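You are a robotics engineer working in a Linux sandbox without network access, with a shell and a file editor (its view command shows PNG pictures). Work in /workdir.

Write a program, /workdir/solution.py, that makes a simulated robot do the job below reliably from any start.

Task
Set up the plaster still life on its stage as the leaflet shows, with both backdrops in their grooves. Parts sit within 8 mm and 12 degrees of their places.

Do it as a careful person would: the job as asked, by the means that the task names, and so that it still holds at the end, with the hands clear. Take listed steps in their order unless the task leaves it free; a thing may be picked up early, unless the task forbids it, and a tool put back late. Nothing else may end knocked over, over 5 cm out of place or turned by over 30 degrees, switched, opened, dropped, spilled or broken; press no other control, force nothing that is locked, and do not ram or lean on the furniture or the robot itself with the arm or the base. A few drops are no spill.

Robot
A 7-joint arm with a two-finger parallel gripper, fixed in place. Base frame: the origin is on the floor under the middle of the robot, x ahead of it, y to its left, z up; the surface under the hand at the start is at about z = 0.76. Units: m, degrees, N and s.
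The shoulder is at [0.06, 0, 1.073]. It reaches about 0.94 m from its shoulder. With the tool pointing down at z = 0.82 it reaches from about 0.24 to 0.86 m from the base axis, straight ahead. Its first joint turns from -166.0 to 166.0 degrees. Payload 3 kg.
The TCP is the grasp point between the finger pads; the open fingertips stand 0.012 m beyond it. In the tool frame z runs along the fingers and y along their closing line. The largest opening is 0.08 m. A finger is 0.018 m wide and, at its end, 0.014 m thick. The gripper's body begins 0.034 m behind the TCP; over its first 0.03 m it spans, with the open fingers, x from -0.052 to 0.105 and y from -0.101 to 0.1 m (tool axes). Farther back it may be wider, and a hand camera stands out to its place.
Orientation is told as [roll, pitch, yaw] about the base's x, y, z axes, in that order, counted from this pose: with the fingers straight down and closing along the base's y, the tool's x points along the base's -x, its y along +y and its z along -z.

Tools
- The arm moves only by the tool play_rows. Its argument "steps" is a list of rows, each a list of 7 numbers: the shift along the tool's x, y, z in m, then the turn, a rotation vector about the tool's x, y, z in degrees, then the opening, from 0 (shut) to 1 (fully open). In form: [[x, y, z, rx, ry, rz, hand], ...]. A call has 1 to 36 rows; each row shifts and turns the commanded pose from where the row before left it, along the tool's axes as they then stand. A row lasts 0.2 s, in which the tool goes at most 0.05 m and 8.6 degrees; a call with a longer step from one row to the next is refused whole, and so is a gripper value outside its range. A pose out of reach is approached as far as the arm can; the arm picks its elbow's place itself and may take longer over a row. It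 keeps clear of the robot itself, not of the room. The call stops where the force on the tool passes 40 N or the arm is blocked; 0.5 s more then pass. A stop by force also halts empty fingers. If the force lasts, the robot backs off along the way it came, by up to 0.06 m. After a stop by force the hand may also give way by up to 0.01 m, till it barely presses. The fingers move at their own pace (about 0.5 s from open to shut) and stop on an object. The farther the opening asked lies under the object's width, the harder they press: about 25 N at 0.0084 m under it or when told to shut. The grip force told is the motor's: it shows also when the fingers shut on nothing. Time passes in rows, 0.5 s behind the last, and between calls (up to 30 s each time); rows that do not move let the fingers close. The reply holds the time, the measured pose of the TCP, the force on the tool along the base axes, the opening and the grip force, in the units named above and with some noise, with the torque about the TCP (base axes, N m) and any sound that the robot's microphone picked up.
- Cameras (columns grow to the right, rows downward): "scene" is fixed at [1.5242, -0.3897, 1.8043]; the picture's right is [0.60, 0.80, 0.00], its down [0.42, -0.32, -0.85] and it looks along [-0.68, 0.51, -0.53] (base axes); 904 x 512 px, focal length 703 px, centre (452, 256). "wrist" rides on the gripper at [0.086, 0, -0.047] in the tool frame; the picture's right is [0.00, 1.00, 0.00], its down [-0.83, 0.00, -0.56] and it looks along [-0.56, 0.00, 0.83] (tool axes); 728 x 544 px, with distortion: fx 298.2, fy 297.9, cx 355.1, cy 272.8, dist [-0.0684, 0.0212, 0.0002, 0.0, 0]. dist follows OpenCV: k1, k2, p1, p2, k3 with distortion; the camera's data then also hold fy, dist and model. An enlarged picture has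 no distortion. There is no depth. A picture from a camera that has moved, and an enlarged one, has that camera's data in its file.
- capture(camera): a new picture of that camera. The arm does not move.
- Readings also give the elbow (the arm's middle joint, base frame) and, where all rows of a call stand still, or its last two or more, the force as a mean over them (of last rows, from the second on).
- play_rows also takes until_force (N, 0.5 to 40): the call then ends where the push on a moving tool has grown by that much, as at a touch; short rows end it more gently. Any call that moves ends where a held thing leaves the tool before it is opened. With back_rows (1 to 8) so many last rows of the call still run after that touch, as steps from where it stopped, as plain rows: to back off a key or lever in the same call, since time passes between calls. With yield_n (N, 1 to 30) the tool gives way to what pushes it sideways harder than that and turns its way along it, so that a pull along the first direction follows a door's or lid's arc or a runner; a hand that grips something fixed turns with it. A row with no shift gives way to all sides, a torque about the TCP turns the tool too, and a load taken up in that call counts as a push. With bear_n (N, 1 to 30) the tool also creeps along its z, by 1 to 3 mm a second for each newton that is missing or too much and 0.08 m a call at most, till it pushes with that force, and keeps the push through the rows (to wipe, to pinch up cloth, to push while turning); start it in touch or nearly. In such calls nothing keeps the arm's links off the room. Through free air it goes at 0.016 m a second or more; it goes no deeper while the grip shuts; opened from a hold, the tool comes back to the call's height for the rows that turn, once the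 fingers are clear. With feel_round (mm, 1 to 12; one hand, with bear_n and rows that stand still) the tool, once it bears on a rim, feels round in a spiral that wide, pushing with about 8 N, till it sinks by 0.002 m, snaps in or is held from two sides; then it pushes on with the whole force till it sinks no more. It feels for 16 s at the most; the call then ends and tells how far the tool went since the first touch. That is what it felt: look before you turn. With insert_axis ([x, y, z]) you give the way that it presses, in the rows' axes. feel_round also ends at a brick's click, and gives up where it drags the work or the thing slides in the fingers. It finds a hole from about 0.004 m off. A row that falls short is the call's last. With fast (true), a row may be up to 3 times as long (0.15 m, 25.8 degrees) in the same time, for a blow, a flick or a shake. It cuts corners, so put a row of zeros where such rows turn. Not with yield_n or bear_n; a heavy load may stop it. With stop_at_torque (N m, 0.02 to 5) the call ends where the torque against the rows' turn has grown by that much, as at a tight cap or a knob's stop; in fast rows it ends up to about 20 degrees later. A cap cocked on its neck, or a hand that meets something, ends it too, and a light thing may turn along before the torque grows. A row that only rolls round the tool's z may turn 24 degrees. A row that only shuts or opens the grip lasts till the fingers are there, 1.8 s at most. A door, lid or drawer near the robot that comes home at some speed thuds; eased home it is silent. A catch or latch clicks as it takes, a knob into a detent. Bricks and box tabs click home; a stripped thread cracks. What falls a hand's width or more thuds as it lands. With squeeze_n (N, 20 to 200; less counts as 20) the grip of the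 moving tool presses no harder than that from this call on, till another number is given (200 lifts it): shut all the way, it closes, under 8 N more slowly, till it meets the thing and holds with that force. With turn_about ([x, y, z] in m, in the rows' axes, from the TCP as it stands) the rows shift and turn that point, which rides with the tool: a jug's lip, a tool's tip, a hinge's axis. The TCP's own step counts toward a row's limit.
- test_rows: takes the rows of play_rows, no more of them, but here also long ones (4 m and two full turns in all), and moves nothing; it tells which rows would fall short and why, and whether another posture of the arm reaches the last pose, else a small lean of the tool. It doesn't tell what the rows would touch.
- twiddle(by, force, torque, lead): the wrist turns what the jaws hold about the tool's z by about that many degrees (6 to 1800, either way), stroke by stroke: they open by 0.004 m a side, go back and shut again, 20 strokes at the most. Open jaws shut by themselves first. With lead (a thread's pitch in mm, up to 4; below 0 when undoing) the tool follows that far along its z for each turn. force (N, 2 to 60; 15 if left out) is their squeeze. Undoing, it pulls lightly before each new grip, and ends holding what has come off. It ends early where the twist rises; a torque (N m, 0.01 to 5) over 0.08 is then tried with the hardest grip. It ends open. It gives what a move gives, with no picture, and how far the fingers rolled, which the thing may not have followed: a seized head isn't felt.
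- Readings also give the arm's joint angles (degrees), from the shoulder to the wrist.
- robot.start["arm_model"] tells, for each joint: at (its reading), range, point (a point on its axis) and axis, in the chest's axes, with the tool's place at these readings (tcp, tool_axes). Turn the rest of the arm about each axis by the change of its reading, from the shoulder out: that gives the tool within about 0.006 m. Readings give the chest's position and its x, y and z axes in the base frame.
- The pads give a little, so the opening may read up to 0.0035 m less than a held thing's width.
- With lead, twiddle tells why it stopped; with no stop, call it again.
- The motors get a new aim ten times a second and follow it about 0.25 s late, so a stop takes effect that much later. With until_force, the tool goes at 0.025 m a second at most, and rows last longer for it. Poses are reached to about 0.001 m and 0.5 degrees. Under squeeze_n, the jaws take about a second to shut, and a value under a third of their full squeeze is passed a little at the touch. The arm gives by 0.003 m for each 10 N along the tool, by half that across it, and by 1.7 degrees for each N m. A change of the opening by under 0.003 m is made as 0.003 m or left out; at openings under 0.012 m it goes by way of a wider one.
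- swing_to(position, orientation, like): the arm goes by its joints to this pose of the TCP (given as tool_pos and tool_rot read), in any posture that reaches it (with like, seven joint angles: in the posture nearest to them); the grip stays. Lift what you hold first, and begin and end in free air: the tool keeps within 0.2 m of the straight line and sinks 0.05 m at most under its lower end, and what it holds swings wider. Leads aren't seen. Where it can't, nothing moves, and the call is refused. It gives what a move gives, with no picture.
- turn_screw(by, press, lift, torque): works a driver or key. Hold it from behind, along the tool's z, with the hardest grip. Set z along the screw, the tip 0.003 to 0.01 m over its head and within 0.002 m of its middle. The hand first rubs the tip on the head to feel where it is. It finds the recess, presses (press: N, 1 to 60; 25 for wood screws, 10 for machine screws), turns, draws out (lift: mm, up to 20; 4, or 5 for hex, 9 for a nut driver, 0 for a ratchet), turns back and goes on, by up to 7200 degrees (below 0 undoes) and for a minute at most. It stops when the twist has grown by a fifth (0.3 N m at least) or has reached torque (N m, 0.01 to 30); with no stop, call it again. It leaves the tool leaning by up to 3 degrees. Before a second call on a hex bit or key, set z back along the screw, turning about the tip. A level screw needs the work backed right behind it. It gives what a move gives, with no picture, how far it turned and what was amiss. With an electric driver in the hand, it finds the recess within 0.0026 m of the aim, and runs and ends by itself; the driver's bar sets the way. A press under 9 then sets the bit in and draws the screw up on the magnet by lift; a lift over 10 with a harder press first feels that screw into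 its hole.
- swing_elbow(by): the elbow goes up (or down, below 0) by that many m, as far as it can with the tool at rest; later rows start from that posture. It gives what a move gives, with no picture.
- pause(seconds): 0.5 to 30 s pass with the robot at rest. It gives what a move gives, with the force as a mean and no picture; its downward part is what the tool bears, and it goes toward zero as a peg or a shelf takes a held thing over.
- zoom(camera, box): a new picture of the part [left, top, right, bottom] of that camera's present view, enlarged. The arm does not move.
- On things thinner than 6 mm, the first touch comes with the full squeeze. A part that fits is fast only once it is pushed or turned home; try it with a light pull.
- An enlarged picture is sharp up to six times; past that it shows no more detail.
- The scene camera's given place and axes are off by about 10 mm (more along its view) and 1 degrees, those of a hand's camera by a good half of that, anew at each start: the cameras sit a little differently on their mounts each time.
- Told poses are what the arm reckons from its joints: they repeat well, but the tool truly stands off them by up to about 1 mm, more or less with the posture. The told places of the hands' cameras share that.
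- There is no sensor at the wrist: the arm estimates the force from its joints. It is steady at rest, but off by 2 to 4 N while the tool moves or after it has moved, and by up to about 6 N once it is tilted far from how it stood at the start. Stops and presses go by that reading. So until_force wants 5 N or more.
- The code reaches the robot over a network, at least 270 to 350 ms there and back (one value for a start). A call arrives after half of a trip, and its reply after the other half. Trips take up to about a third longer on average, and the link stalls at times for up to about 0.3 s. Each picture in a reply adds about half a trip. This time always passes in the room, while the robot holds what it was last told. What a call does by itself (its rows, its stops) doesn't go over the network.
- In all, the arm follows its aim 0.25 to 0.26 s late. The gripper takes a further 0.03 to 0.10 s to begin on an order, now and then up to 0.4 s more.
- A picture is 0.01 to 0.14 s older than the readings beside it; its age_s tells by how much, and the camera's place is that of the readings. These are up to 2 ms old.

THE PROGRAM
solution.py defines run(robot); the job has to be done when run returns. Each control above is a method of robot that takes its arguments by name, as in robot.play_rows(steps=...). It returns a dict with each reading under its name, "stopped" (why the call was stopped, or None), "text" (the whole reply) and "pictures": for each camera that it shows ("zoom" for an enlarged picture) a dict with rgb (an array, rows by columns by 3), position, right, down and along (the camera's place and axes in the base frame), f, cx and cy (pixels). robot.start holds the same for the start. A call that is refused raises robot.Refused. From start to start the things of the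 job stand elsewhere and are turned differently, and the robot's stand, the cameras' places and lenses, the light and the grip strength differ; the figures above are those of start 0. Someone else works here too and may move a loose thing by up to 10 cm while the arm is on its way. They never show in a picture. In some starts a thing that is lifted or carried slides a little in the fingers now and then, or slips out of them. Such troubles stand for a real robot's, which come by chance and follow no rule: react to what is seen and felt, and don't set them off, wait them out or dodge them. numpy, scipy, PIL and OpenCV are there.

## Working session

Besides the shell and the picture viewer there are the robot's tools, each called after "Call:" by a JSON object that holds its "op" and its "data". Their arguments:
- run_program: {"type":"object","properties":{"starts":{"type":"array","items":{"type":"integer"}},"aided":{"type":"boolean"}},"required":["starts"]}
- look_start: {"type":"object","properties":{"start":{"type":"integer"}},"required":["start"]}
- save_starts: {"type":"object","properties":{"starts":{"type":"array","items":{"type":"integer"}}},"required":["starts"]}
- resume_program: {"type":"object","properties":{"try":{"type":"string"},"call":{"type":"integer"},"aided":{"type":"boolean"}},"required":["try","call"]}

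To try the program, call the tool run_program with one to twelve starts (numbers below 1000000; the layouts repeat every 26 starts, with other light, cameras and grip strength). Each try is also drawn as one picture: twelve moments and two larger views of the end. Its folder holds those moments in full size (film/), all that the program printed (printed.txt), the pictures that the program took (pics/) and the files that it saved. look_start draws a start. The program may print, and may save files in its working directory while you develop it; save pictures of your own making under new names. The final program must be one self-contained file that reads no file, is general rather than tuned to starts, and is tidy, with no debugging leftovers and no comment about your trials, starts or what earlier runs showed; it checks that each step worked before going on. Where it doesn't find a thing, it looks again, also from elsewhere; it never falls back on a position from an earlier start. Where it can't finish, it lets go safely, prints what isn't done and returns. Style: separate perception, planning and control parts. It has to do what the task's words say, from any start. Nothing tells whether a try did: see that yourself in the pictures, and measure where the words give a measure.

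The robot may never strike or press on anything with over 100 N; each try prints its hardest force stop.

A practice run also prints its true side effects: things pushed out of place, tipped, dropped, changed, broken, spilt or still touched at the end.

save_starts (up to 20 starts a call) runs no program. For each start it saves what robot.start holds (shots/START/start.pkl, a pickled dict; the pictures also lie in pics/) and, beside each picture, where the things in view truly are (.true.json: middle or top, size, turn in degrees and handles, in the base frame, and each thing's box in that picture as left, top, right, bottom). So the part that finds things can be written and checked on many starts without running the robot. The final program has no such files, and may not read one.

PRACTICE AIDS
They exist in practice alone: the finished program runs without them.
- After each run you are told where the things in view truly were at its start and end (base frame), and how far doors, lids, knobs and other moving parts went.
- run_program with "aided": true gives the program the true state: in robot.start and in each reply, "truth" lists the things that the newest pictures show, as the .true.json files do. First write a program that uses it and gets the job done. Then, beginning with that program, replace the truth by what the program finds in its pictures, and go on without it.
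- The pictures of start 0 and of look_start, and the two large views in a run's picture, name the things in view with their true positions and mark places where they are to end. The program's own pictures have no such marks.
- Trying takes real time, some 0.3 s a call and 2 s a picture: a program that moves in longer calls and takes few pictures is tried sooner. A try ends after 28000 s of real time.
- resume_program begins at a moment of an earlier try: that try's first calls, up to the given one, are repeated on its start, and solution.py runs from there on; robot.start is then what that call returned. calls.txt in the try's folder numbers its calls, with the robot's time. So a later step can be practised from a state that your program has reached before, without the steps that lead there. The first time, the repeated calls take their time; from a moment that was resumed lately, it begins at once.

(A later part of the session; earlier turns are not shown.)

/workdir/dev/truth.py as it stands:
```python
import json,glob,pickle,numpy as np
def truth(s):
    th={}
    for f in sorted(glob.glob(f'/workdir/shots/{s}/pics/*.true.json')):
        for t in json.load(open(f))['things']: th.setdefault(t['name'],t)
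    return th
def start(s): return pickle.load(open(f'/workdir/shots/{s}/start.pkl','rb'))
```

Call:
{"op": "run_program", "data": {"starts": [105,109,118,119,120,121,122,123,124,125,126,127], "aided": true}}

```text
start 105: the program ran to its end; ended at 952 s after 363 calls; force stops 0; side effects: none; picture: runs/037_start105/film.png
truly, at the start (base frame, m): still-life stage middle [0.523, 0.591, 0.769], turned -146.0 degrees; wide backdrop middle [0.144, 0.664, 0.834], turned -3.0 degrees; narrow backdrop middle [0.265, 0.62, 0.834], turned -3.0 degrees; plaster cube middle [0.135, 0.464, 0.791], turned 93.0 degrees; plaster tube middle [-0.047, 0.582, 0.78], turned 92.0 degrees; plaster cone middle [-0.053, 0.525, 0.771], turned 28.0 degrees; plaster ball middle [0.251, 0.525, 0.798], turned -122.0 degrees; plaster prism middle [0.105, 0.545, 0.802], turned 128.0 degrees; cast board middle [0.185, 0.585, 0.768], turned -3.0 degrees; still-life leaflet middle [0.268, 0.84, 0.893], turned 0.0 degrees
truly, at the end (base frame, m): still-life stage middle [0.501, 0.566, 0.769], turned -148.0 degrees; wide backdrop middle [0.534, 0.499, 0.836], turned 33.0 degrees; narrow backdrop middle [0.592, 0.623, 0.836], turned -57.0 degrees; plaster cube middle [0.554, 0.574, 0.802], turned 153.0 degrees; plaster tube middle [0.464, 0.509, 0.812], turned 135.0 degrees; plaster cone middle [0.554, 0.574, 0.866], turned 170.0 degrees; plaster ball middle [0.464, 0.509, 0.864], turned -50.0 degrees; plaster prism middle [0.467, 0.598, 0.804], turned 33.0 degrees; plain ear cup middle [0.801, 0.83, 0.801], turned to 0.0 degrees (shut 0.0, open 95.0); folding headphones middle [0.788, 0.868, 0.784], turned 0.0 degrees; still-life leaflet middle [0.268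, 0.84, 0.893], turned 0.0 degrees
truly, parts that move: plain ear cup turns from 0 (shut) to 95 (open) degrees: 0 at the start, 0 to 0 on the way, 0 at the end; eraser case lid turns from 0 (shut) to 120 (open) degrees: -0 at the start, -0 to -0 on the way, -0 at the end; keyed ear cup turns from 0 (shut) to 95 (open) degrees: 0 at the start, 0 to 0 on the way, 0 at the end; sharpener crank turns from 0 (shut) to 360 (open) degrees: 0 at the start, 0 to 0 on the way, 0 at the end
Setback: the arm was stopped: stopped in row 13: the held thing left the tool; the commanded pose is now the measured one.
The still life is set up.

start 109: the program ran to its end; ended at 764 s after 292 calls; force stops 0; side effects: none; picture: runs/037_start109/film.png
truly, at the start (base frame, m): still-life stage middle [0.577, 0.605, 0.769], turned 175.0 degrees; wide backdrop middle [0.175, 0.681, 0.834], turned 0.0 degrees; narrow backdrop middle [0.298, 0.643, 0.834], turned 0.0 degrees; plaster cube middle [0.18, 0.553, 0.8], turned 0.0 degrees; plaster tube middle [0.072, 0.627, 0.81], turned 86.0 degrees; plaster cone middle [0.087, 0.553, 0.816], turned -33.0 degrees; plaster ball middle [0.325, 0.545, 0.798], turned -92.0 degrees; plaster prism middle [0.25, 0.532, 0.802], turned -119.0 degrees; cast board middle [0.22, 0.605, 0.768], turned 0.0 degrees
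truly, at the end (base frame, m): still-life stage middle [0.553, 0.575, 0.769], turned 175.0 degrees; wide backdrop middle [0.539, 0.502, 0.836], turned -5.0 degrees; narrow backdrop middle [0.664, 0.565, 0.836], turned -95.0 degrees; plaster cube middle [0.599, 0.549, 0.802], turned -155.0 degrees; plaster tube middle [0.489, 0.552, 0.812], turned 131.0 degrees; plaster cone middle [0.599, 0.548, 0.866], turned -72.0 degrees; plaster ball middle [0.489, 0.552, 0.864], turned 173.0 degrees; plaster prism middle [0.544, 0.62, 0.804], turned 115.0 degrees
truly, parts that move: sharpener crank turns from 0 (shut) to 360 (open) degrees: 0 at the start, 0 to 0 on the way, 0 at the end; eraser case lid turns from 0 (shut) to 120 (open) degrees: -0 at the start, -0 to -0 on the way, -0 at the end; plain ear cup turns from 0 (shut) to 95 (open) degrees: 0 at the start, 0 to 0 on the way, 0 at the end; keyed ear cup turns from 0 (shut) to 95 (open) degrees: 0 at the start, 0 to 0 on the way, 0 at the end
Setback: the arm was stopped: stopped in row 9: the held thing left the tool; the commanded pose is now the measured one.
The still life is set up.

start 118: the program ran to its end; ended at 645 s after 258 calls; force stops 0; side effects: none; picture: runs/037_start118/film.png
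truly, at the start (base frame, m): still-life stage middle [0.511, 0.542, 0.769], turned -177.0 degrees; wide backdrop middle [0.098, 0.606, 0.834], turned 2.0 degrees; narrow backdrop middle [0.222, 0.572, 0.834], turned 2.0 degrees; plaster cube middle [0.215, 0.444, 0.8], turned -94.0 degrees; plaster tube middle [0.123, 0.452, 0.81], turned 109.0 degrees; plaster cone middle [0.19, 0.514, 0.816], turned -168.0 degrees; plaster ball middle [0.259, 0.521, 0.798], turned 27.0 degrees; plaster prism middle [0.281, 0.624, 0.802], turned -120.0 degrees
truly, at the end (base frame, m): still-life stage middle [0.51, 0.542, 0.769], turned -178.0 degrees; wide backdrop middle [0.505, 0.467, 0.836], turned 3.0 degrees; narrow backdrop middle [0.618, 0.546, 0.836], turned 93.0 degrees; plaster cube middle [0.558, 0.522, 0.802], turned 32.0 degrees; plaster tube middle [0.45, 0.511, 0.812], turned 157.0 degrees; plaster cone middle [0.558, 0.522, 0.866], turned 151.0 degrees; plaster ball middle [0.45, 0.511, 0.864], turned 119.0 degrees; plaster prism middle [0.495, 0.587, 0.804], turned 122.0 degrees; still-life leaflet middle [0.268, 0.79, 0.893], turned 0.0 degrees; eraser case lid middle [0.52, 0.897, 0.787], turned to -0.0 degrees (shut 0.0, open 120.0); eraser case middle [0.52, 0.9, 0.773], turned 0.0 degrees; folding headphones middle [0.788, 0.818, 0.784], turned 0.0 degrees
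truly, parts that move: sharpener crank turns from 0 (shut) to 360 (open) degrees: 0 at the start, 0 to 0 on the way, 0 at the end; eraser case lid turns from 0 (shut) to 120 (open) degrees: -0 at the start, -0 to -0 on the way, -0 at the end; plain ear cup turns from 0 (shut) to 95 (open) degrees: 0 at the start, 0 to 0 on the way, 0 at the end; keyed ear cup turns from 0 (shut) to 95 (open) degrees: 0 at the start, 0 to 0 on the way, 0 at the end
The still life is set up.

start 119: the program ran to its end; ended at 646 s after 254 calls; force stops 0; side effects: none; picture: runs/037_start119/film.png
truly, at the start (base frame, m): still-life stage middle [0.644, 0.083, 0.769], turned 149.0 degrees; wide backdrop middle [0.393, 0.452, 0.834], turned -42.0 degrees; narrow backdrop middle [0.459, 0.342, 0.834], turned -42.0 degrees; plaster cube middle [0.332, 0.248, 0.794], turned -180.0 degrees; plaster tube middle [0.509, 0.205, 0.781], turned 48.0 degrees; plaster cone middle [0.345, 0.412, 0.816], turned 60.0 degrees; plaster ball middle [0.299, 0.343, 0.798], turned 117.0 degrees; plaster prism middle [0.204, 0.406, 0.802], turned -59.0 degrees; cast board middle [0.375, 0.365, 0.768], turned -42.0 degrees; still-life leaflet middle [0.606, 0.44, 0.893], turned -45.0 degrees
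truly, at the end (base frame, m): still-life stage middle [0.644, 0.083, 0.769], turned 149.0 degrees; wide backdrop middle [0.601, 0.027, 0.836], turned -31.0 degrees; narrow backdrop middle [0.74, 0.026, 0.836], turned -121.0 degrees; plaster cube middle [0.673, 0.04, 0.802], turned -91.0 degrees; plaster tube middle [0.576, 0.091, 0.812], turned 44.0 degrees; plaster cone middle [0.674, 0.041, 0.866], turned 6.0 degrees; plaster ball middle [0.576, 0.091, 0.864], turned 128.0 degrees; plaster prism middle [0.656, 0.127, 0.804], turned 30.0 degrees; still-life leaflet middle [0.606, 0.44, 0.893], turned -45.0 degrees; eraser case lid middle [0.861, 0.338, 0.787], turned to -0.0 degrees (shut 0.0, open 120.0); eraser case middle [0.863, 0.34, 0.773], turned -45.0 degrees; folding headphones middle [0.994, 0.093, 0.784], turned -45.0 degrees; headphones power key middle [1.019, 0.116, 0.831], slid to -0.0 (shut 0.0, open 0.001); plain ear cup middle [0.977, 0.056, 0.801], turned to 0.0 degrees (shut 0.0, open 95.0); keyed ear cup middle [1.026, 0.137, 0.8], turned to 0.0 degrees (shut 0.0, open 95.0); white block eraser middle [0.887, 0.492, 0.77], turned -39.0 degrees
truly, parts that move: plain ear cup turns from 0 (shut) to 95 (open) degrees: 0 at the start, 0 to 0 on the way, 0 at the end; eraser case lid turns from 0 (shut) to 120 (open) degrees: -0 at the start, -0 to -0 on the way, -0 at the end; sharpener crank turns from 0 (shut) to 360 (open) degrees: 0 at the start, 0 to 0 on the way, 0 at the end; headphones power key slides from 0 (shut) to 1 (open) mm: -0 at the start, -0 to -0 on the way, -0 at the end; keyed ear cup turns from 0 (shut) to 95 (open) degrees: 0 at the start, 0 to 0 on the way, 0 at the end
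The still life is set up.

start 120: the program ran to its end; ended at 689 s after 282 calls; force stops 0; side effects: none; picture: runs/037_start120/film.png
truly, at the start (base frame, m): still-life stage middle [0.478, 0.54, 0.769], turned -177.0 degrees; wide backdrop middle [0.03, 0.642, 0.834], turned 0.0 degrees; narrow backdrop middle [0.153, 0.605, 0.834], turned 0.0 degrees; plaster cube middle [0.205, 0.557, 0.8], turned -172.0 degrees; plaster tube middle [0.068, 0.517, 0.81], turned 5.0 degrees; plaster cone middle [-0.047, 0.475, 0.816], turned 56.0 degrees; plaster ball middle [0.227, 0.476, 0.798], turned -14.0 degrees; plaster prism middle [0.135, 0.417, 0.781], turned -12.0 degrees
truly, at the end (base frame, m): still-life stage middle [0.477, 0.54, 0.769], turned -178.0 degrees; wide backdrop middle [0.472, 0.465, 0.836], turned 2.0 degrees; narrow backdrop middle [0.585, 0.544, 0.836], turned -88.0 degrees; plaster cube middle [0.527, 0.52, 0.802], turned -147.0 degrees; plaster tube middle [0.417, 0.509, 0.812], turned -13.0 degrees; plaster cone middle [0.526, 0.52, 0.866], turned 0.0 degrees; plaster ball middle [0.417, 0.509, 0.864], turned -49.0 degrees; plaster prism middle [0.464, 0.585, 0.804], turned -117.0 degrees; still-life leaflet middle [0.168, 0.79, 0.893], turned 0.0 degrees; eraser case lid middle [0.42, 0.897, 0.787], turned to -0.0 degrees (shut 0.0, open 120.0); eraser case middle [0.42, 0.9, 0.773], turned 0.0 degrees; folding headphones middle [0.688, 0.818, 0.784], turned 0.0 degrees; plain ear cup middle [0.701, 0.78, 0.801], turned to 0.0 degrees (shut 0.0, open 95.0); keyed ear cup middle [0.679, 0.872, 0.8], turned to 0.0 degrees (shut 0.0, open 95.0)
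truly, parts that move: sharpener crank turns from 0 (shut) to 360 (open) degrees: 0 at the start, 0 to 0 on the way, 0 at the end; plain ear cup turns from 0 (shut) to 95 (open) degrees: 0 at the start, 0 to 0 on the way, 0 at the end; eraser case lid turns from 0 (shut) to 120 (open) degrees: -0 at the start, -0 to -0 on the way, -0 at the end; keyed ear cup turns from 0 (shut) to 95 (open) degrees: 0 at the start, 0 to 0 on the way, 0 at the end; headphones power key slides from 0 (shut) to 1 (open) mm: -0 at the start, -0 to -0 on the way, -0 at the end
The still life is set up.

start 121: the program ran to its end; ended at 646 s after 264 calls; force stops 0; side effects: none; picture: runs/037_start121/film.png
truly, at the start (base frame, m): still-life stage middle [0.481, 0.588, 0.769], turned 31.0 degrees; wide backdrop middle [0.086, 0.664, 0.834], turned -3.0 degrees; narrow backdrop middle [0.207, 0.62, 0.834], turned -3.0 degrees; plaster cube middle [0.085, 0.535, 0.8], turned -3.0 degrees; plaster tube middle [-0.012, 0.536, 0.81], turned -116.0 degrees; plaster cone middle [0.077, 0.623, 0.816], turned -172.0 degrees; plaster ball middle [0.245, 0.532, 0.795], turned -3.0 degrees; plaster prism middle [0.171, 0.513, 0.802], turned 171.0 degrees; cast board middle [0.128, 0.585, 0.768], turned -3.0 degrees
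truly, at the end (base frame, m): still-life stage middle [0.48, 0.587, 0.769], turned 32.0 degrees; wide backdrop middle [0.448, 0.654, 0.836], turned 32.0 degrees; narrow backdrop middle [0.386, 0.53, 0.836], turned -58.0 degrees; plaster cube middle [0.427, 0.58, 0.802], turned -28.0 degrees; plaster tube middle [0.518, 0.645, 0.812], turned 160.0 degrees; plaster cone middle [0.428, 0.579, 0.866], turned 168.0 degrees; plaster ball middle [0.518, 0.645, 0.864], turned -99.0 degrees; plaster prism middle [0.513, 0.556, 0.804], turned -28.0 degrees; still-life leaflet middle [0.218, 0.84, 0.893], turned 0.0 degrees
truly, parts that move: sharpener crank turns from 0 (shut) to 360 (open) degrees: 0 at the start, 0 to 0 on the way, 0 at the end; eraser case lid turns from 0 (shut) to 120 (open) degrees: -0 at the start, -0 to -0 on the way, -0 at the end; plain ear cup turns from 0 (shut) to 95 (open) degrees: 0 at the start, 0 to 0 on the way, 0 at the end; keyed ear cup turns from 0 (shut) to 95 (open) degrees: 0 at the start, 0 to 0 on the way, 0 at the end
The still life is set up.

start 122: the program ran to its end; ended at 736 s after 279 calls; force stops 0; side effects: none; picture: runs/037_start122/film.png
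truly, at the start (base frame, m): still-life stage middle [0.48, 0.685, 0.769], turned -167.0 degrees; wide backdrop middle [0.082, 0.764, 0.834], turned 6.0 degrees; narrow backdrop middle [0.208, 0.739, 0.834], turned 6.0 degrees; plaster cube middle [0.141, 0.638, 0.8], turned 105.0 degrees; plaster tube middle [0.035, 0.687, 0.81], turned -1.0 degrees; plaster cone middle [0.021, 0.597, 0.816], turned -84.0 degrees; plaster ball middle [0.29, 0.681, 0.798], turned -173.0 degrees; plaster prism middle [0.101, 0.707, 0.802], turned 24.0 degrees; cast board middle [0.134, 0.693, 0.768], turned 6.0 degrees
truly, at the end (base frame, m): still-life stage middle [0.459, 0.646, 0.769], turned -169.0 degrees; wide backdrop middle [0.465, 0.572, 0.836], turned 11.0 degrees; narrow backdrop middle [0.564, 0.667, 0.836], turned 101.0 degrees; plaster cube middle [0.508, 0.634, 0.802], turned 41.0 degrees; plaster tube middle [0.403, 0.606, 0.812], turned 60.0 degrees; plaster cone middle [0.508, 0.634, 0.866], turned -143.0 degrees; plaster ball middle [0.403, 0.606, 0.864], turned -133.0 degrees; plaster prism middle [0.436, 0.687, 0.804], turned -109.0 degrees; still-life leaflet middle [0.218, 0.94, 0.893], turned 0.0 degrees; cast board middle [0.134, 0.693, 0.768], turned 6.0 degrees; eraser case lid middle [0.47, 1.047, 0.787], turned to -0.0 degrees (shut 0.0, open 120.0); eraser case middle [0.47, 1.05, 0.773], turned 0.0 degrees
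truly, parts that move: sharpener crank turns from 0 (shut) to 360 (open) degrees: 0 at the start, 0 to 0 on the way, 0 at the end; eraser case lid turns from 0 (shut) to 120 (open) degrees: -0 at the start, -0 to -0 on the way, -0 at the end; plain ear cup turns from 0 (shut) to 95 (open) degrees: 0 at the start, 0 to 0 on the way, 0 at the end; headphones power key slides from 0 (shut) to 1 (open) mm: -0 at the start, -0 to -0 on the way, -0 at the end; keyed ear cup turns from 0 (shut) to 95 (open) degrees: 0 at the start, 0 to 0 on the way, 0 at the end
The still life is set up.

start 123: the program ran to its end; ended at 851 s after 329 calls; force stops 0; side effects: none; picture: runs/037_start123/film.png
truly, at the start (base frame, m): still-life stage middle [0.653, 0.541, 0.769], turned 14.0 degrees; wide backdrop middle [0.219, 0.644, 0.834], turned 2.0 degrees; narrow backdrop middle [0.343, 0.609, 0.834], turned 2.0 degrees; plaster cube middle [0.227, 0.579, 0.8], turned -102.0 degrees; plaster tube middle [0.148, 0.578, 0.81], turned 2.0 degrees; plaster cone middle [0.207, 0.4, 0.771], turned 12.0 degrees; plaster ball middle [0.134, 0.402, 0.782], turned 8.0 degrees; plaster prism middle [0.302, 0.487, 0.802], turned 20.0 degrees
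truly, at the end (base frame, m): still-life stage middle [0.623, 0.516, 0.769], turned 15.0 degrees; wide backdrop middle [0.612, 0.59, 0.836], turned 15.0 degrees; narrow backdrop middle [0.522, 0.49, 0.836], turned -75.0 degrees; plaster cube middle [0.571, 0.526, 0.802], turned -135.0 degrees; plaster tube middle [0.675, 0.56, 0.812], turned -111.0 degrees; plaster cone middle [0.57, 0.526, 0.866], turned 133.0 degrees; plaster ball middle [0.675, 0.56, 0.864], turned -99.0 degrees; plaster prism middle [0.646, 0.476, 0.804], turned -165.0 degrees; plain ear cup middle [0.851, 0.78, 0.801], turned to 0.0 degrees (shut 0.0, open 95.0); folding headphones middle [0.838, 0.818, 0.784], turned 0.0 degrees; headphones power key middle [0.839, 0.852, 0.831], slid to -0.0 (shut 0.0, open 0.001); still-life leaflet middle [0.318, 0.79, 0.893], turned 0.0 degrees; eraser case lid middle [0.57, 0.897, 0.787], turned to -0.0 degrees (shut 0.0, open 120.0)
truly, parts that move: sharpener crank turns from 0 (shut) to 360 (open) degrees: 0 at the start, 0 to 0 on the way, 0 at the end; plain ear cup turns from 0 (shut) to 95 (open) degrees: 0 at the start, 0 to 0 on the way, 0 at the end; keyed ear cup turns from 0 (shut) to 95 (open) degrees: 0 at the start, 0 to 0 on the way, 0 at the end; eraser case lid turns from 0 (shut) to 120 (open) degrees: -0 at the start, -0 to -0 on the way, -0 at the end; headphones power key slides from 0 (shut) to 1 (open) mm: -0 at the start, -0 to -0 on the way, -0 at the end
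Setback: the arm was stopped: stopped in row 15: the held thing left the tool; the commanded pose is now the measured one.
The still life is set up.

start 124: the program ran to its end; ended at 656 s after 261 calls; force stops 0; side effects: none; picture: runs/037_start124/film.png
truly, at the start (base frame, m): still-life stage middle [0.504, 0.545, 0.769], turned -16.0 degrees; wide backdrop middle [0.082, 0.64, 0.834], turned -8.0 degrees; narrow backdrop middle [0.199, 0.586, 0.834], turned -8.0 degrees; plaster cube middle [0.138, 0.436, 0.794], turned -57.0 degrees; plaster tube middle [0.056, 0.49, 0.81], turned 17.0 degrees; plaster cone middle [0.031, 0.598, 0.816], turned -13.0 degrees; plaster ball middle [0.243, 0.462, 0.798], turned 46.0 degrees; plaster prism middle [0.14, 0.547, 0.802], turned -10.0 degrees
truly, at the end (base frame, m): still-life stage middle [0.503, 0.545, 0.769], turned -15.0 degrees; wide backdrop middle [0.53, 0.614, 0.836], turned -15.0 degrees; narrow backdrop middle [0.399, 0.574, 0.836], turned -105.0 degrees; plaster cube middle [0.462, 0.578, 0.802], turned -165.0 degrees; plaster tube middle [0.57, 0.556, 0.812], turned -65.0 degrees; plaster cone middle [0.463, 0.579, 0.866], turned -44.0 degrees; plaster ball middle [0.57, 0.556, 0.864], turned 10.0 degrees; plaster prism middle [0.504, 0.497, 0.804], turned -74.0 degrees; cast board middle [0.116, 0.558, 0.768], turned -8.0 degrees; still-life leaflet middle [0.218, 0.79, 0.893], turned 0.0 degrees
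truly, parts that move: sharpener crank turns from 0 (shut) to 360 (open) degrees: 0 at the start, 0 to 0 on the way, 0 at the end; eraser case lid turns from 0 (shut) to 120 (open) degrees: -0 at the start, -0 to -0 on the way, -0 at the end; plain ear cup turns from 0 (shut) to 95 (open) degrees: 0 at the start, 0 to 0 on the way, 0 at the end; keyed ear cup turns from 0 (shut) to 95 (open) degrees: 0 at the start, 0 to 0 on the way, 0 at the end
The still life is set up.

start 125: the program ran to its end; ended at 641 s after 255 calls; force stops 0; side effects: none; picture: runs/037_start125/film.png
truly, at the start (base frame, m): still-life stage middle [0.556, 0.54, 0.769], turned -92.0 degrees; wide backdrop middle [0.144, 0.639, 0.834], turned -2.0 degrees; narrow backdrop middle [0.266, 0.597, 0.834], turned -2.0 degrees; plaster cube middle [-0.006, 0.479, 0.791], turned 104.0 degrees; plaster tube middle [0.213, 0.481, 0.81], turned -128.0 degrees; plaster cone middle [0.135, 0.583, 0.816], turned -107.0 degrees; plaster ball middle [0.304, 0.644, 0.798], turned -55.0 degrees; plaster prism middle [0.335, 0.435, 0.793], turned -90.0 degrees; cast board middle [0.187, 0.561, 0.768], turned -2.0 degrees; sharpener crank middle [-0.087, 0.8, 0.811], turned to 0.0 degrees (shut 0.0, open 360.0); shavings tray middle [0.001, 0.8, 0.783], turned 0.0 degrees; still-life leaflet middle [0.268, 0.79, 0.893], turned 0.0 degrees
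truly, at the end (base frame, m): still-life stage middle [0.556, 0.538, 0.769], turned -93.0 degrees; wide backdrop middle [0.632, 0.525, 0.836], turned 87.0 degrees; narrow backdrop middle [0.561, 0.642, 0.836], turned 177.0 degrees; plaster cube middle [0.581, 0.585, 0.802], turned -64.0 degrees; plaster tube middle [0.582, 0.474, 0.812], turned 10.0 degrees; plaster cone middle [0.581, 0.585, 0.866], turned -166.0 degrees; plaster ball middle [0.582, 0.474, 0.864], turned 10.0 degrees; plaster prism middle [0.513, 0.53, 0.804], turned 26.0 degrees
truly, parts that move: sharpener crank turns from 0 (shut) to 360 (open) degrees: 0 at the start, 0 to 0 on the way, 0 at the end; plain ear cup turns from 0 (shut) to 95 (open) degrees: 0 at the start, 0 to 0 on the way, 0 at the end; eraser case lid turns from 0 (shut) to 120 (open) degrees: -0 at the start, -0 to -0 on the way, -0 at the end; keyed ear cup turns from 0 (shut) to 95 (open) degrees: 0 at the start, 0 to 0 on the way, 0 at the end; headphones power key slides from 0 (shut) to 1 (open) mm: -0 at the start, -0 to -0 on the way, -0 at the end
The still life is set up.

start 126: the program ran to its end; ended at 731 s after 293 calls; force stops 0; side effects: none; picture: runs/037_start126/film.png
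truly, at the start (base frame, m): still-life stage middle [0.402, 0.541, 0.769], turned -158.0 degrees; wide backdrop middle [0.025, 0.631, 0.834], turned 0.0 degrees; narrow backdrop middle [0.148, 0.593, 0.834], turned 0.0 degrees; plaster cube middle [0.114, 0.431, 0.792], turned -24.0 degrees; plaster tube middle [0.032, 0.54, 0.81], turned -79.0 degrees; plaster cone middle [-0.062, 0.427, 0.805], turned -50.0 degrees; plaster ball middle [0.174, 0.675, 0.782], turned 117.0 degrees; plaster prism middle [0.139, 0.539, 0.802], turned -125.0 degrees; cast board middle [0.07, 0.555, 0.768], turned 0.0 degrees; still-life leaflet middle [0.168, 0.79, 0.893], turned 0.0 degrees; shavings tray middle [-0.099, 0.8, 0.783], turned 0.0 degrees; sharpener crank middle [-0.187, 0.8, 0.811], turned to 0.0 degrees (shut 0.0, open 360.0)
truly, at the end (base frame, m): still-life stage middle [0.407, 0.525, 0.769], turned -159.0 degrees; wide backdrop middle [0.426, 0.457, 0.836], turned -159.0 degrees; narrow backdrop middle [0.505, 0.563, 0.836], turned -69.0 degrees; plaster cube middle [0.459, 0.522, 0.802], turned 51.0 degrees; plaster tube middle [0.359, 0.476, 0.812], turned -26.0 degrees; plaster cone middle [0.46, 0.524, 0.866], turned 110.0 degrees; plaster ball middle [0.359, 0.476, 0.864], turned -70.0 degrees; plaster prism middle [0.378, 0.562, 0.804], turned 142.0 degrees; plain ear cup middle [0.701, 0.78, 0.801], turned to 0.0 degrees (shut 0.0, open 95.0); folding headphones middle [0.688, 0.818, 0.784], turned 0.0 degrees; still-life leaflet middle [0.168, 0.79, 0.893], turned 0.0 degrees; headphones power key middle [0.689, 0.852, 0.831], slid to -0.0 (shut 0.0, open 0.001); eraser case lid middle [0.42, 0.897, 0.787], turned to -0.0 degrees (shut 0.0, open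 120.0)
truly, parts that move: sharpener crank turns from 0 (shut) to 360 (open) degrees: 0 at the start, 0 to 0 on the way, 0 at the end; eraser case lid turns from 0 (shut) to 120 (open) degrees: -0 at the start, -0 to -0 on the way, -0 at the end; plain ear cup turns from 0 (shut) to 95 (open) degrees: 0 at the start, 0 to 0 on the way, 0 at the end; headphones power key slides from 0 (shut) to 1 (open) mm: -0 at the start, -0 to -0 on the way, -0 at the end; keyed ear cup turns from 0 (shut) to 95 (open) degrees: 0 at the start, 0 to 0 on the way, 0 at the end
The still life is set up.

start 127: the program ran to its end; ended at 708 s after 282 calls; force stops 0; side effects: none; picture: runs/037_start127/film.png
truly, at the start (base frame, m): still-life stage middle [0.626, 0.086, 0.769], turned 137.0 degrees; wide backdrop middle [0.469, 0.441, 0.834], turned -45.0 degrees; narrow backdrop middle [0.53, 0.327, 0.834], turned -45.0 degrees; plaster cube middle [0.344, 0.252, 0.784], turned 133.0 degrees; plaster tube middle [0.301, 0.52, 0.78], turned 45.0 degrees; plaster cone middle [0.276, 0.293, 0.771], turned -41.0 degrees; plaster ball middle [0.511, 0.223, 0.798], turned 152.0 degrees; plaster prism middle [0.391, 0.424, 0.802], turned 31.0 degrees
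truly, at the end (base frame, m): still-life stage middle [0.624, 0.086, 0.769], turned 136.0 degrees; wide backdrop middle [0.565, 0.036, 0.836], turned -44.0 degrees; narrow backdrop middle [0.7, 0.012, 0.836], turned 46.0 degrees; plaster cube middle [0.644, 0.037, 0.802], turned 166.0 degrees; plaster tube middle [0.56, 0.109, 0.812], turned 160.0 degrees; plaster cone middle [0.643, 0.038, 0.866], turned 176.0 degrees; plaster ball middle [0.56, 0.109, 0.864], turned 158.0 degrees; plaster prism middle [0.646, 0.127, 0.804], turned -164.0 degrees; still-life leaflet middle [0.677, 0.44, 0.893], turned -45.0 degrees; eraser case lid middle [0.931, 0.338, 0.787], turned to -0.0 degrees (shut 0.0, open 120.0); folding headphones middle [1.065, 0.093, 0.784], turned -45.0 degrees; plain ear cup middle [1.048, 0.056, 0.801], turned to 0.0 degrees (shut 0.0, open 95.0); eraser case middle [0.933, 0.34, 0.773], turned -45.0 degrees
truly, parts that move: sharpener crank turns from 0 (shut) to 360 (open) degrees: 0 at the start, 0 to 0 on the way, 0 at the end; eraser case lid turns from 0 (shut) to 120 (open) degrees: -0 at the start, -0 to -0 on the way, -0 at the end; plain ear cup turns from 0 (shut) to 95 (open) degrees: 0 at the start, 0 to 0 on the way, 0 at the end; keyed ear cup turns from 0 (shut) to 95 (open) degrees: 0 at the start, 0 to 0 on the way, 0 at the end
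The still life is set up.
```

```bash
cd /workdir; python dev/chk.py 037; cd dev; python d1.py 037; grep -h "STOP\|Error" ../runs/037_*/trace.txt | cut -c1-100
```

```text
037_start105 OK  wide  0.8/1 | narro 1.2/1 | cube 1.9/1 | tube 0.5 | cone 1.9 | ball 0.5 | prism 1.0/1
037_start109 OK  wide  1.1/0 | narro 3.5/0 | cube 1.0/0 | tube 0.5 | cone 0.1 | ball 0.5 | prism 0.9/0
037_start118 OK  wide  0.5/1 | narro 1.1/1 | cube 1.5/0 | tube 1.1 | cone 1.5 | ball 1.1 | prism 1.9/0
037_start119 OK  wide  4.8/0 | narro 3.9/0 | cube 1.5/0 | tube 0.8 | cone 2.5 | ball 0.8 | prism 0.5/1
037_start120 OK  wide  0.5/0 | narro 1.1/0 | cube 1.7/1 | tube 1.1 | cone 1.2 | ball 1.1 | prism 1.4/1
037_start121 OK  wide  1.2/0 | narro 2.0/0 | cube 0.9/0 | tube 0.9 | cone 2.1 | ball 0.9 | prism 0.6/0
037_start122 OK  wide  1.1/0 | narro 1.7/0 | cube 2.9/0 | tube 0.6 | cone 2.9 | ball 0.6 | prism 2.8/0
037_start123 OK  wide  0.7/0 | narro 3.7/0 | cube 0.5/0 | tube 0.5 | cone 0.7 | ball 0.5 | prism 0.4/0
037_start124 OK  wide  1.3/0 | narro 0.2/0 | cube 1.6/0 | tube 1.0 | cone 0.8 | ball 1.0 | prism 2.4/1
037_start125 OK  wide  1.9/0 | narro 4.1/0 | cube 0.4/1 | tube 0.6 | cone 0.4 | ball 0.6 | prism 2.4/1
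037_start126 OK  wide  4.8/0 | narro 3.2/0 | cube 1.6/0 | tube 0.4 | cone 3.1 | ball 0.4 | prism 2.0/1
037_start127 OK  wide  2.1/0 | narro 2.0/0 | cube 1.6/0 | tube 1.0 | cone 1.9 | ball 1.0 | prism 0.9/0
cone   037_123 228  STOP at [  9 202 131] -> [-27 192  56] moved 37
narrow 037_105 99   STOP at [ 20 139 171] -> [  3 141  80] moved 17
prism  037_109 245  STOP at [ -2 103 112] -> [-29  83  42] moved 33
  99  315s STOP stopped in row 13: the held thing left the tool; the commanded pose is now the measu
 245  644s STOP stopped in row 9: the held thing left the tool; the commanded pose is now the measur
 228  618s STOP stopped in row 15: the held thing left the tool; the commanded pose is now the measu
```

```bash
cd /workdir; wc -l src/*; cat dev/head.py; cat dev/x.sh; cat dev/mk.sh; cat dev/wrap.py; cat dev/chk.py
```

```text
   113 src/10_geometry.py
   138 src/15_things.py
   321 src/20_vision.py
   366 src/30_finding.py
    81 src/40_kinematics.py
   177 src/45_room.py
   105 src/50_grasps.py
   421 src/55_planner.py
   137 src/57_routes.py
   167 src/60_arm.py
   296 src/70_lookout.py
   398 src/80_job.py
  2720 total
import numpy as np, cv2, time, pickle, json
from collections import namedtuple
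from contextlib import suppress
from copy import deepcopy
from functools import lru_cache
from itertools import islice, product
from scipy import ndimage
from scipy.sparse import csr_matrix
from scipy.spatial import ConvexHull
from scipy.spatial.transform import Rotation, Slerp
def trace(*a): pass
cd /workdir; sh dev/mk.sh; cat dev/k.py dev/$1 > solution.py
cd /workdir; cat dev/head.py src/[1-8]*.py > dev/k.py


import inspect as _inspect, traceback as _tb
_LOG=[]; _STATE={'t':0,'calls':0}
def _fmt(x):
    if isinstance(x,np.ndarray): return np.array2string(x,precision=3 if np.abs(x).max()<1.5 else 1,suppress_small=True,separator=',').replace(' ','')
    if isinstance(x,(float,np.floating)): return '%.3g'%x
    if isinstance(x,(tuple,list)): return '('+','.join(map(_fmt,x))+')'
    return str(x)[:90]
def trace(*a): _STATE['f'].write('%4d %4.0fs '%(_STATE['calls'],_STATE['t'])+' '.join(map(_fmt,a))+'\n'); _STATE['f'].flush()
CAP=1700
class _Cap(Exception): pass
class _Proxy:
    def __init__(s,r): s.r=r; s.start=r.start; s.Refused=r.Refused
    def __getattr__(s,n):
        def call(**kw):
            rep=getattr(s.r,n)(**kw); _STATE['calls']+=1; _STATE['t']=rep.get('time_s',_STATE['t']); job=_STATE['job']
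            if n not in('capture','zoom') and 'joint angles' in rep: _STATE['j'].write('%d %s %s\n'%(_STATE['calls'],np.round(rep['joint angles']).astype(int).tolist(),rep['tool_pos'])); _STATE['j'].flush()
            if n in('capture','zoom'):
                _LOG.append(dict(call=_STATE['calls'],who=[f.function for f in _inspect.stack(0)[1:7]],tool=job.arm.tool,opening=job.arm.opening,truth=rep.get('truth'),
                    poses=dict(job.scene.poses),held=job.scene.held and tuple(job.scene.held)[:2],doubted=set(job.scene.doubted),camera=dict(job.lookout.camera.__dict__)))
            elif rep.get('stopped') and 'as much as was asked' not in rep['stopped']: trace('STOP',rep['stopped'])
            if _STATE['t']>CAP: trace('CAP'); raise _Cap()
            return rep
        return call
_Job=Job; _run=run
class Job(_Job):
    def __init__(s,robot): _STATE['job']=s; super().__init__(robot)
_print=print
def print(*a): _print(*a); trace('PRINT',*a)
def run(robot):
    _STATE['f']=open('trace.txt','w'); _STATE['j']=open('joints.txt','w'); t0=time.time()
    try: _run(_Proxy(robot))
    except _Cap: pass
    except Exception: _STATE['f'].write(_tb.format_exc()); raise
    finally:
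        trace('real',time.time()-t0,'cpu',time.process_time()); sc=_STATE['job'].scene; pickle.dump((_LOG,(sc.bare,sc.times_seen,sc.times_bare)),open('log.pkl','wb'))
"""reads the tool's reply (stdin) or the last truth in the logs (args) and measures the end state"""
import re,sys,numpy as np
P={'wide backdrop':(8.1,74.9,.836,0,180),'narrow backdrop':(-108,.9,.836,90,180),'plaster cube':(-48.1,22.9,.802,30,90),'plaster tube':(62.1,28.9,.812,0,0),'plaster cone':(-48.1,22.9,.866,0,0),'plaster ball':(62.1,28.9,.864,0,0),'plaster prism':(12,-44.2,.804,0,60)}
def judge(tag,th):
    if 'still-life stage' not in th: print(tag,'no stage'); return
    c,y=th['still-life stage']; a=np.radians(y); R=np.array([[np.cos(a),-np.sin(a)],[np.sin(a),np.cos(a)]]); out=[]; ok=True
    for n,(px,py,z,yaw,per) in P.items():
        if n not in th: out.append(n+' UNSEEN'); ok=False; continue
        p,t=th[n]; d=np.linalg.norm(np.append(R.T@(p[:2]-c[:2])*1000-[px,py],(p[2]-z)*1000)); e=abs((t-y-yaw+per/2)%per-per/2) if per else 0
        bad=d>8 or e>12 or abs(p[2]-z)>.0025; ok&=not bad; out.append('%s %.1f%s%s'%(n.replace('plaster ','')[:5],d,'/%.0f'%e if per else '',' BAD' if bad else ''))
    print(tag,'OK ' if ok else 'FAIL',' | '.join(out))
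if len(sys.argv)>1:
    import glob,pickle,os
    for pat in sys.argv[1:]:
      for d in sorted(glob.glob(f'/workdir/runs/{pat}*')):
        L,_=pickle.load(open(d+'/log.pkl','rb')); th={}
        for e in L:
            t=e['truth'] or []
            if isinstance(t,dict): t=[x for v in t.values() for x in (v if isinstance(v,list) else [])]
            for x in t:
                if isinstance(x,dict) and 'centre' in x: th[x['name']]=(np.array(x['centre']),x.get('yaw',x.get('turn',0)))
        judge(os.path.basename(d),th)
else:
    for line in sys.stdin:
        m=re.match(r'\s*(\d+)',line)
        th={n.strip():(np.array(eval(c)),float(y)) for n,c,y in re.findall(r'([a-z\- ]+) middle (\[[^\]]*\]), turned (-?[\d.]+)',line)}
        if th: judge(m.group(1) if m else '',th)
```

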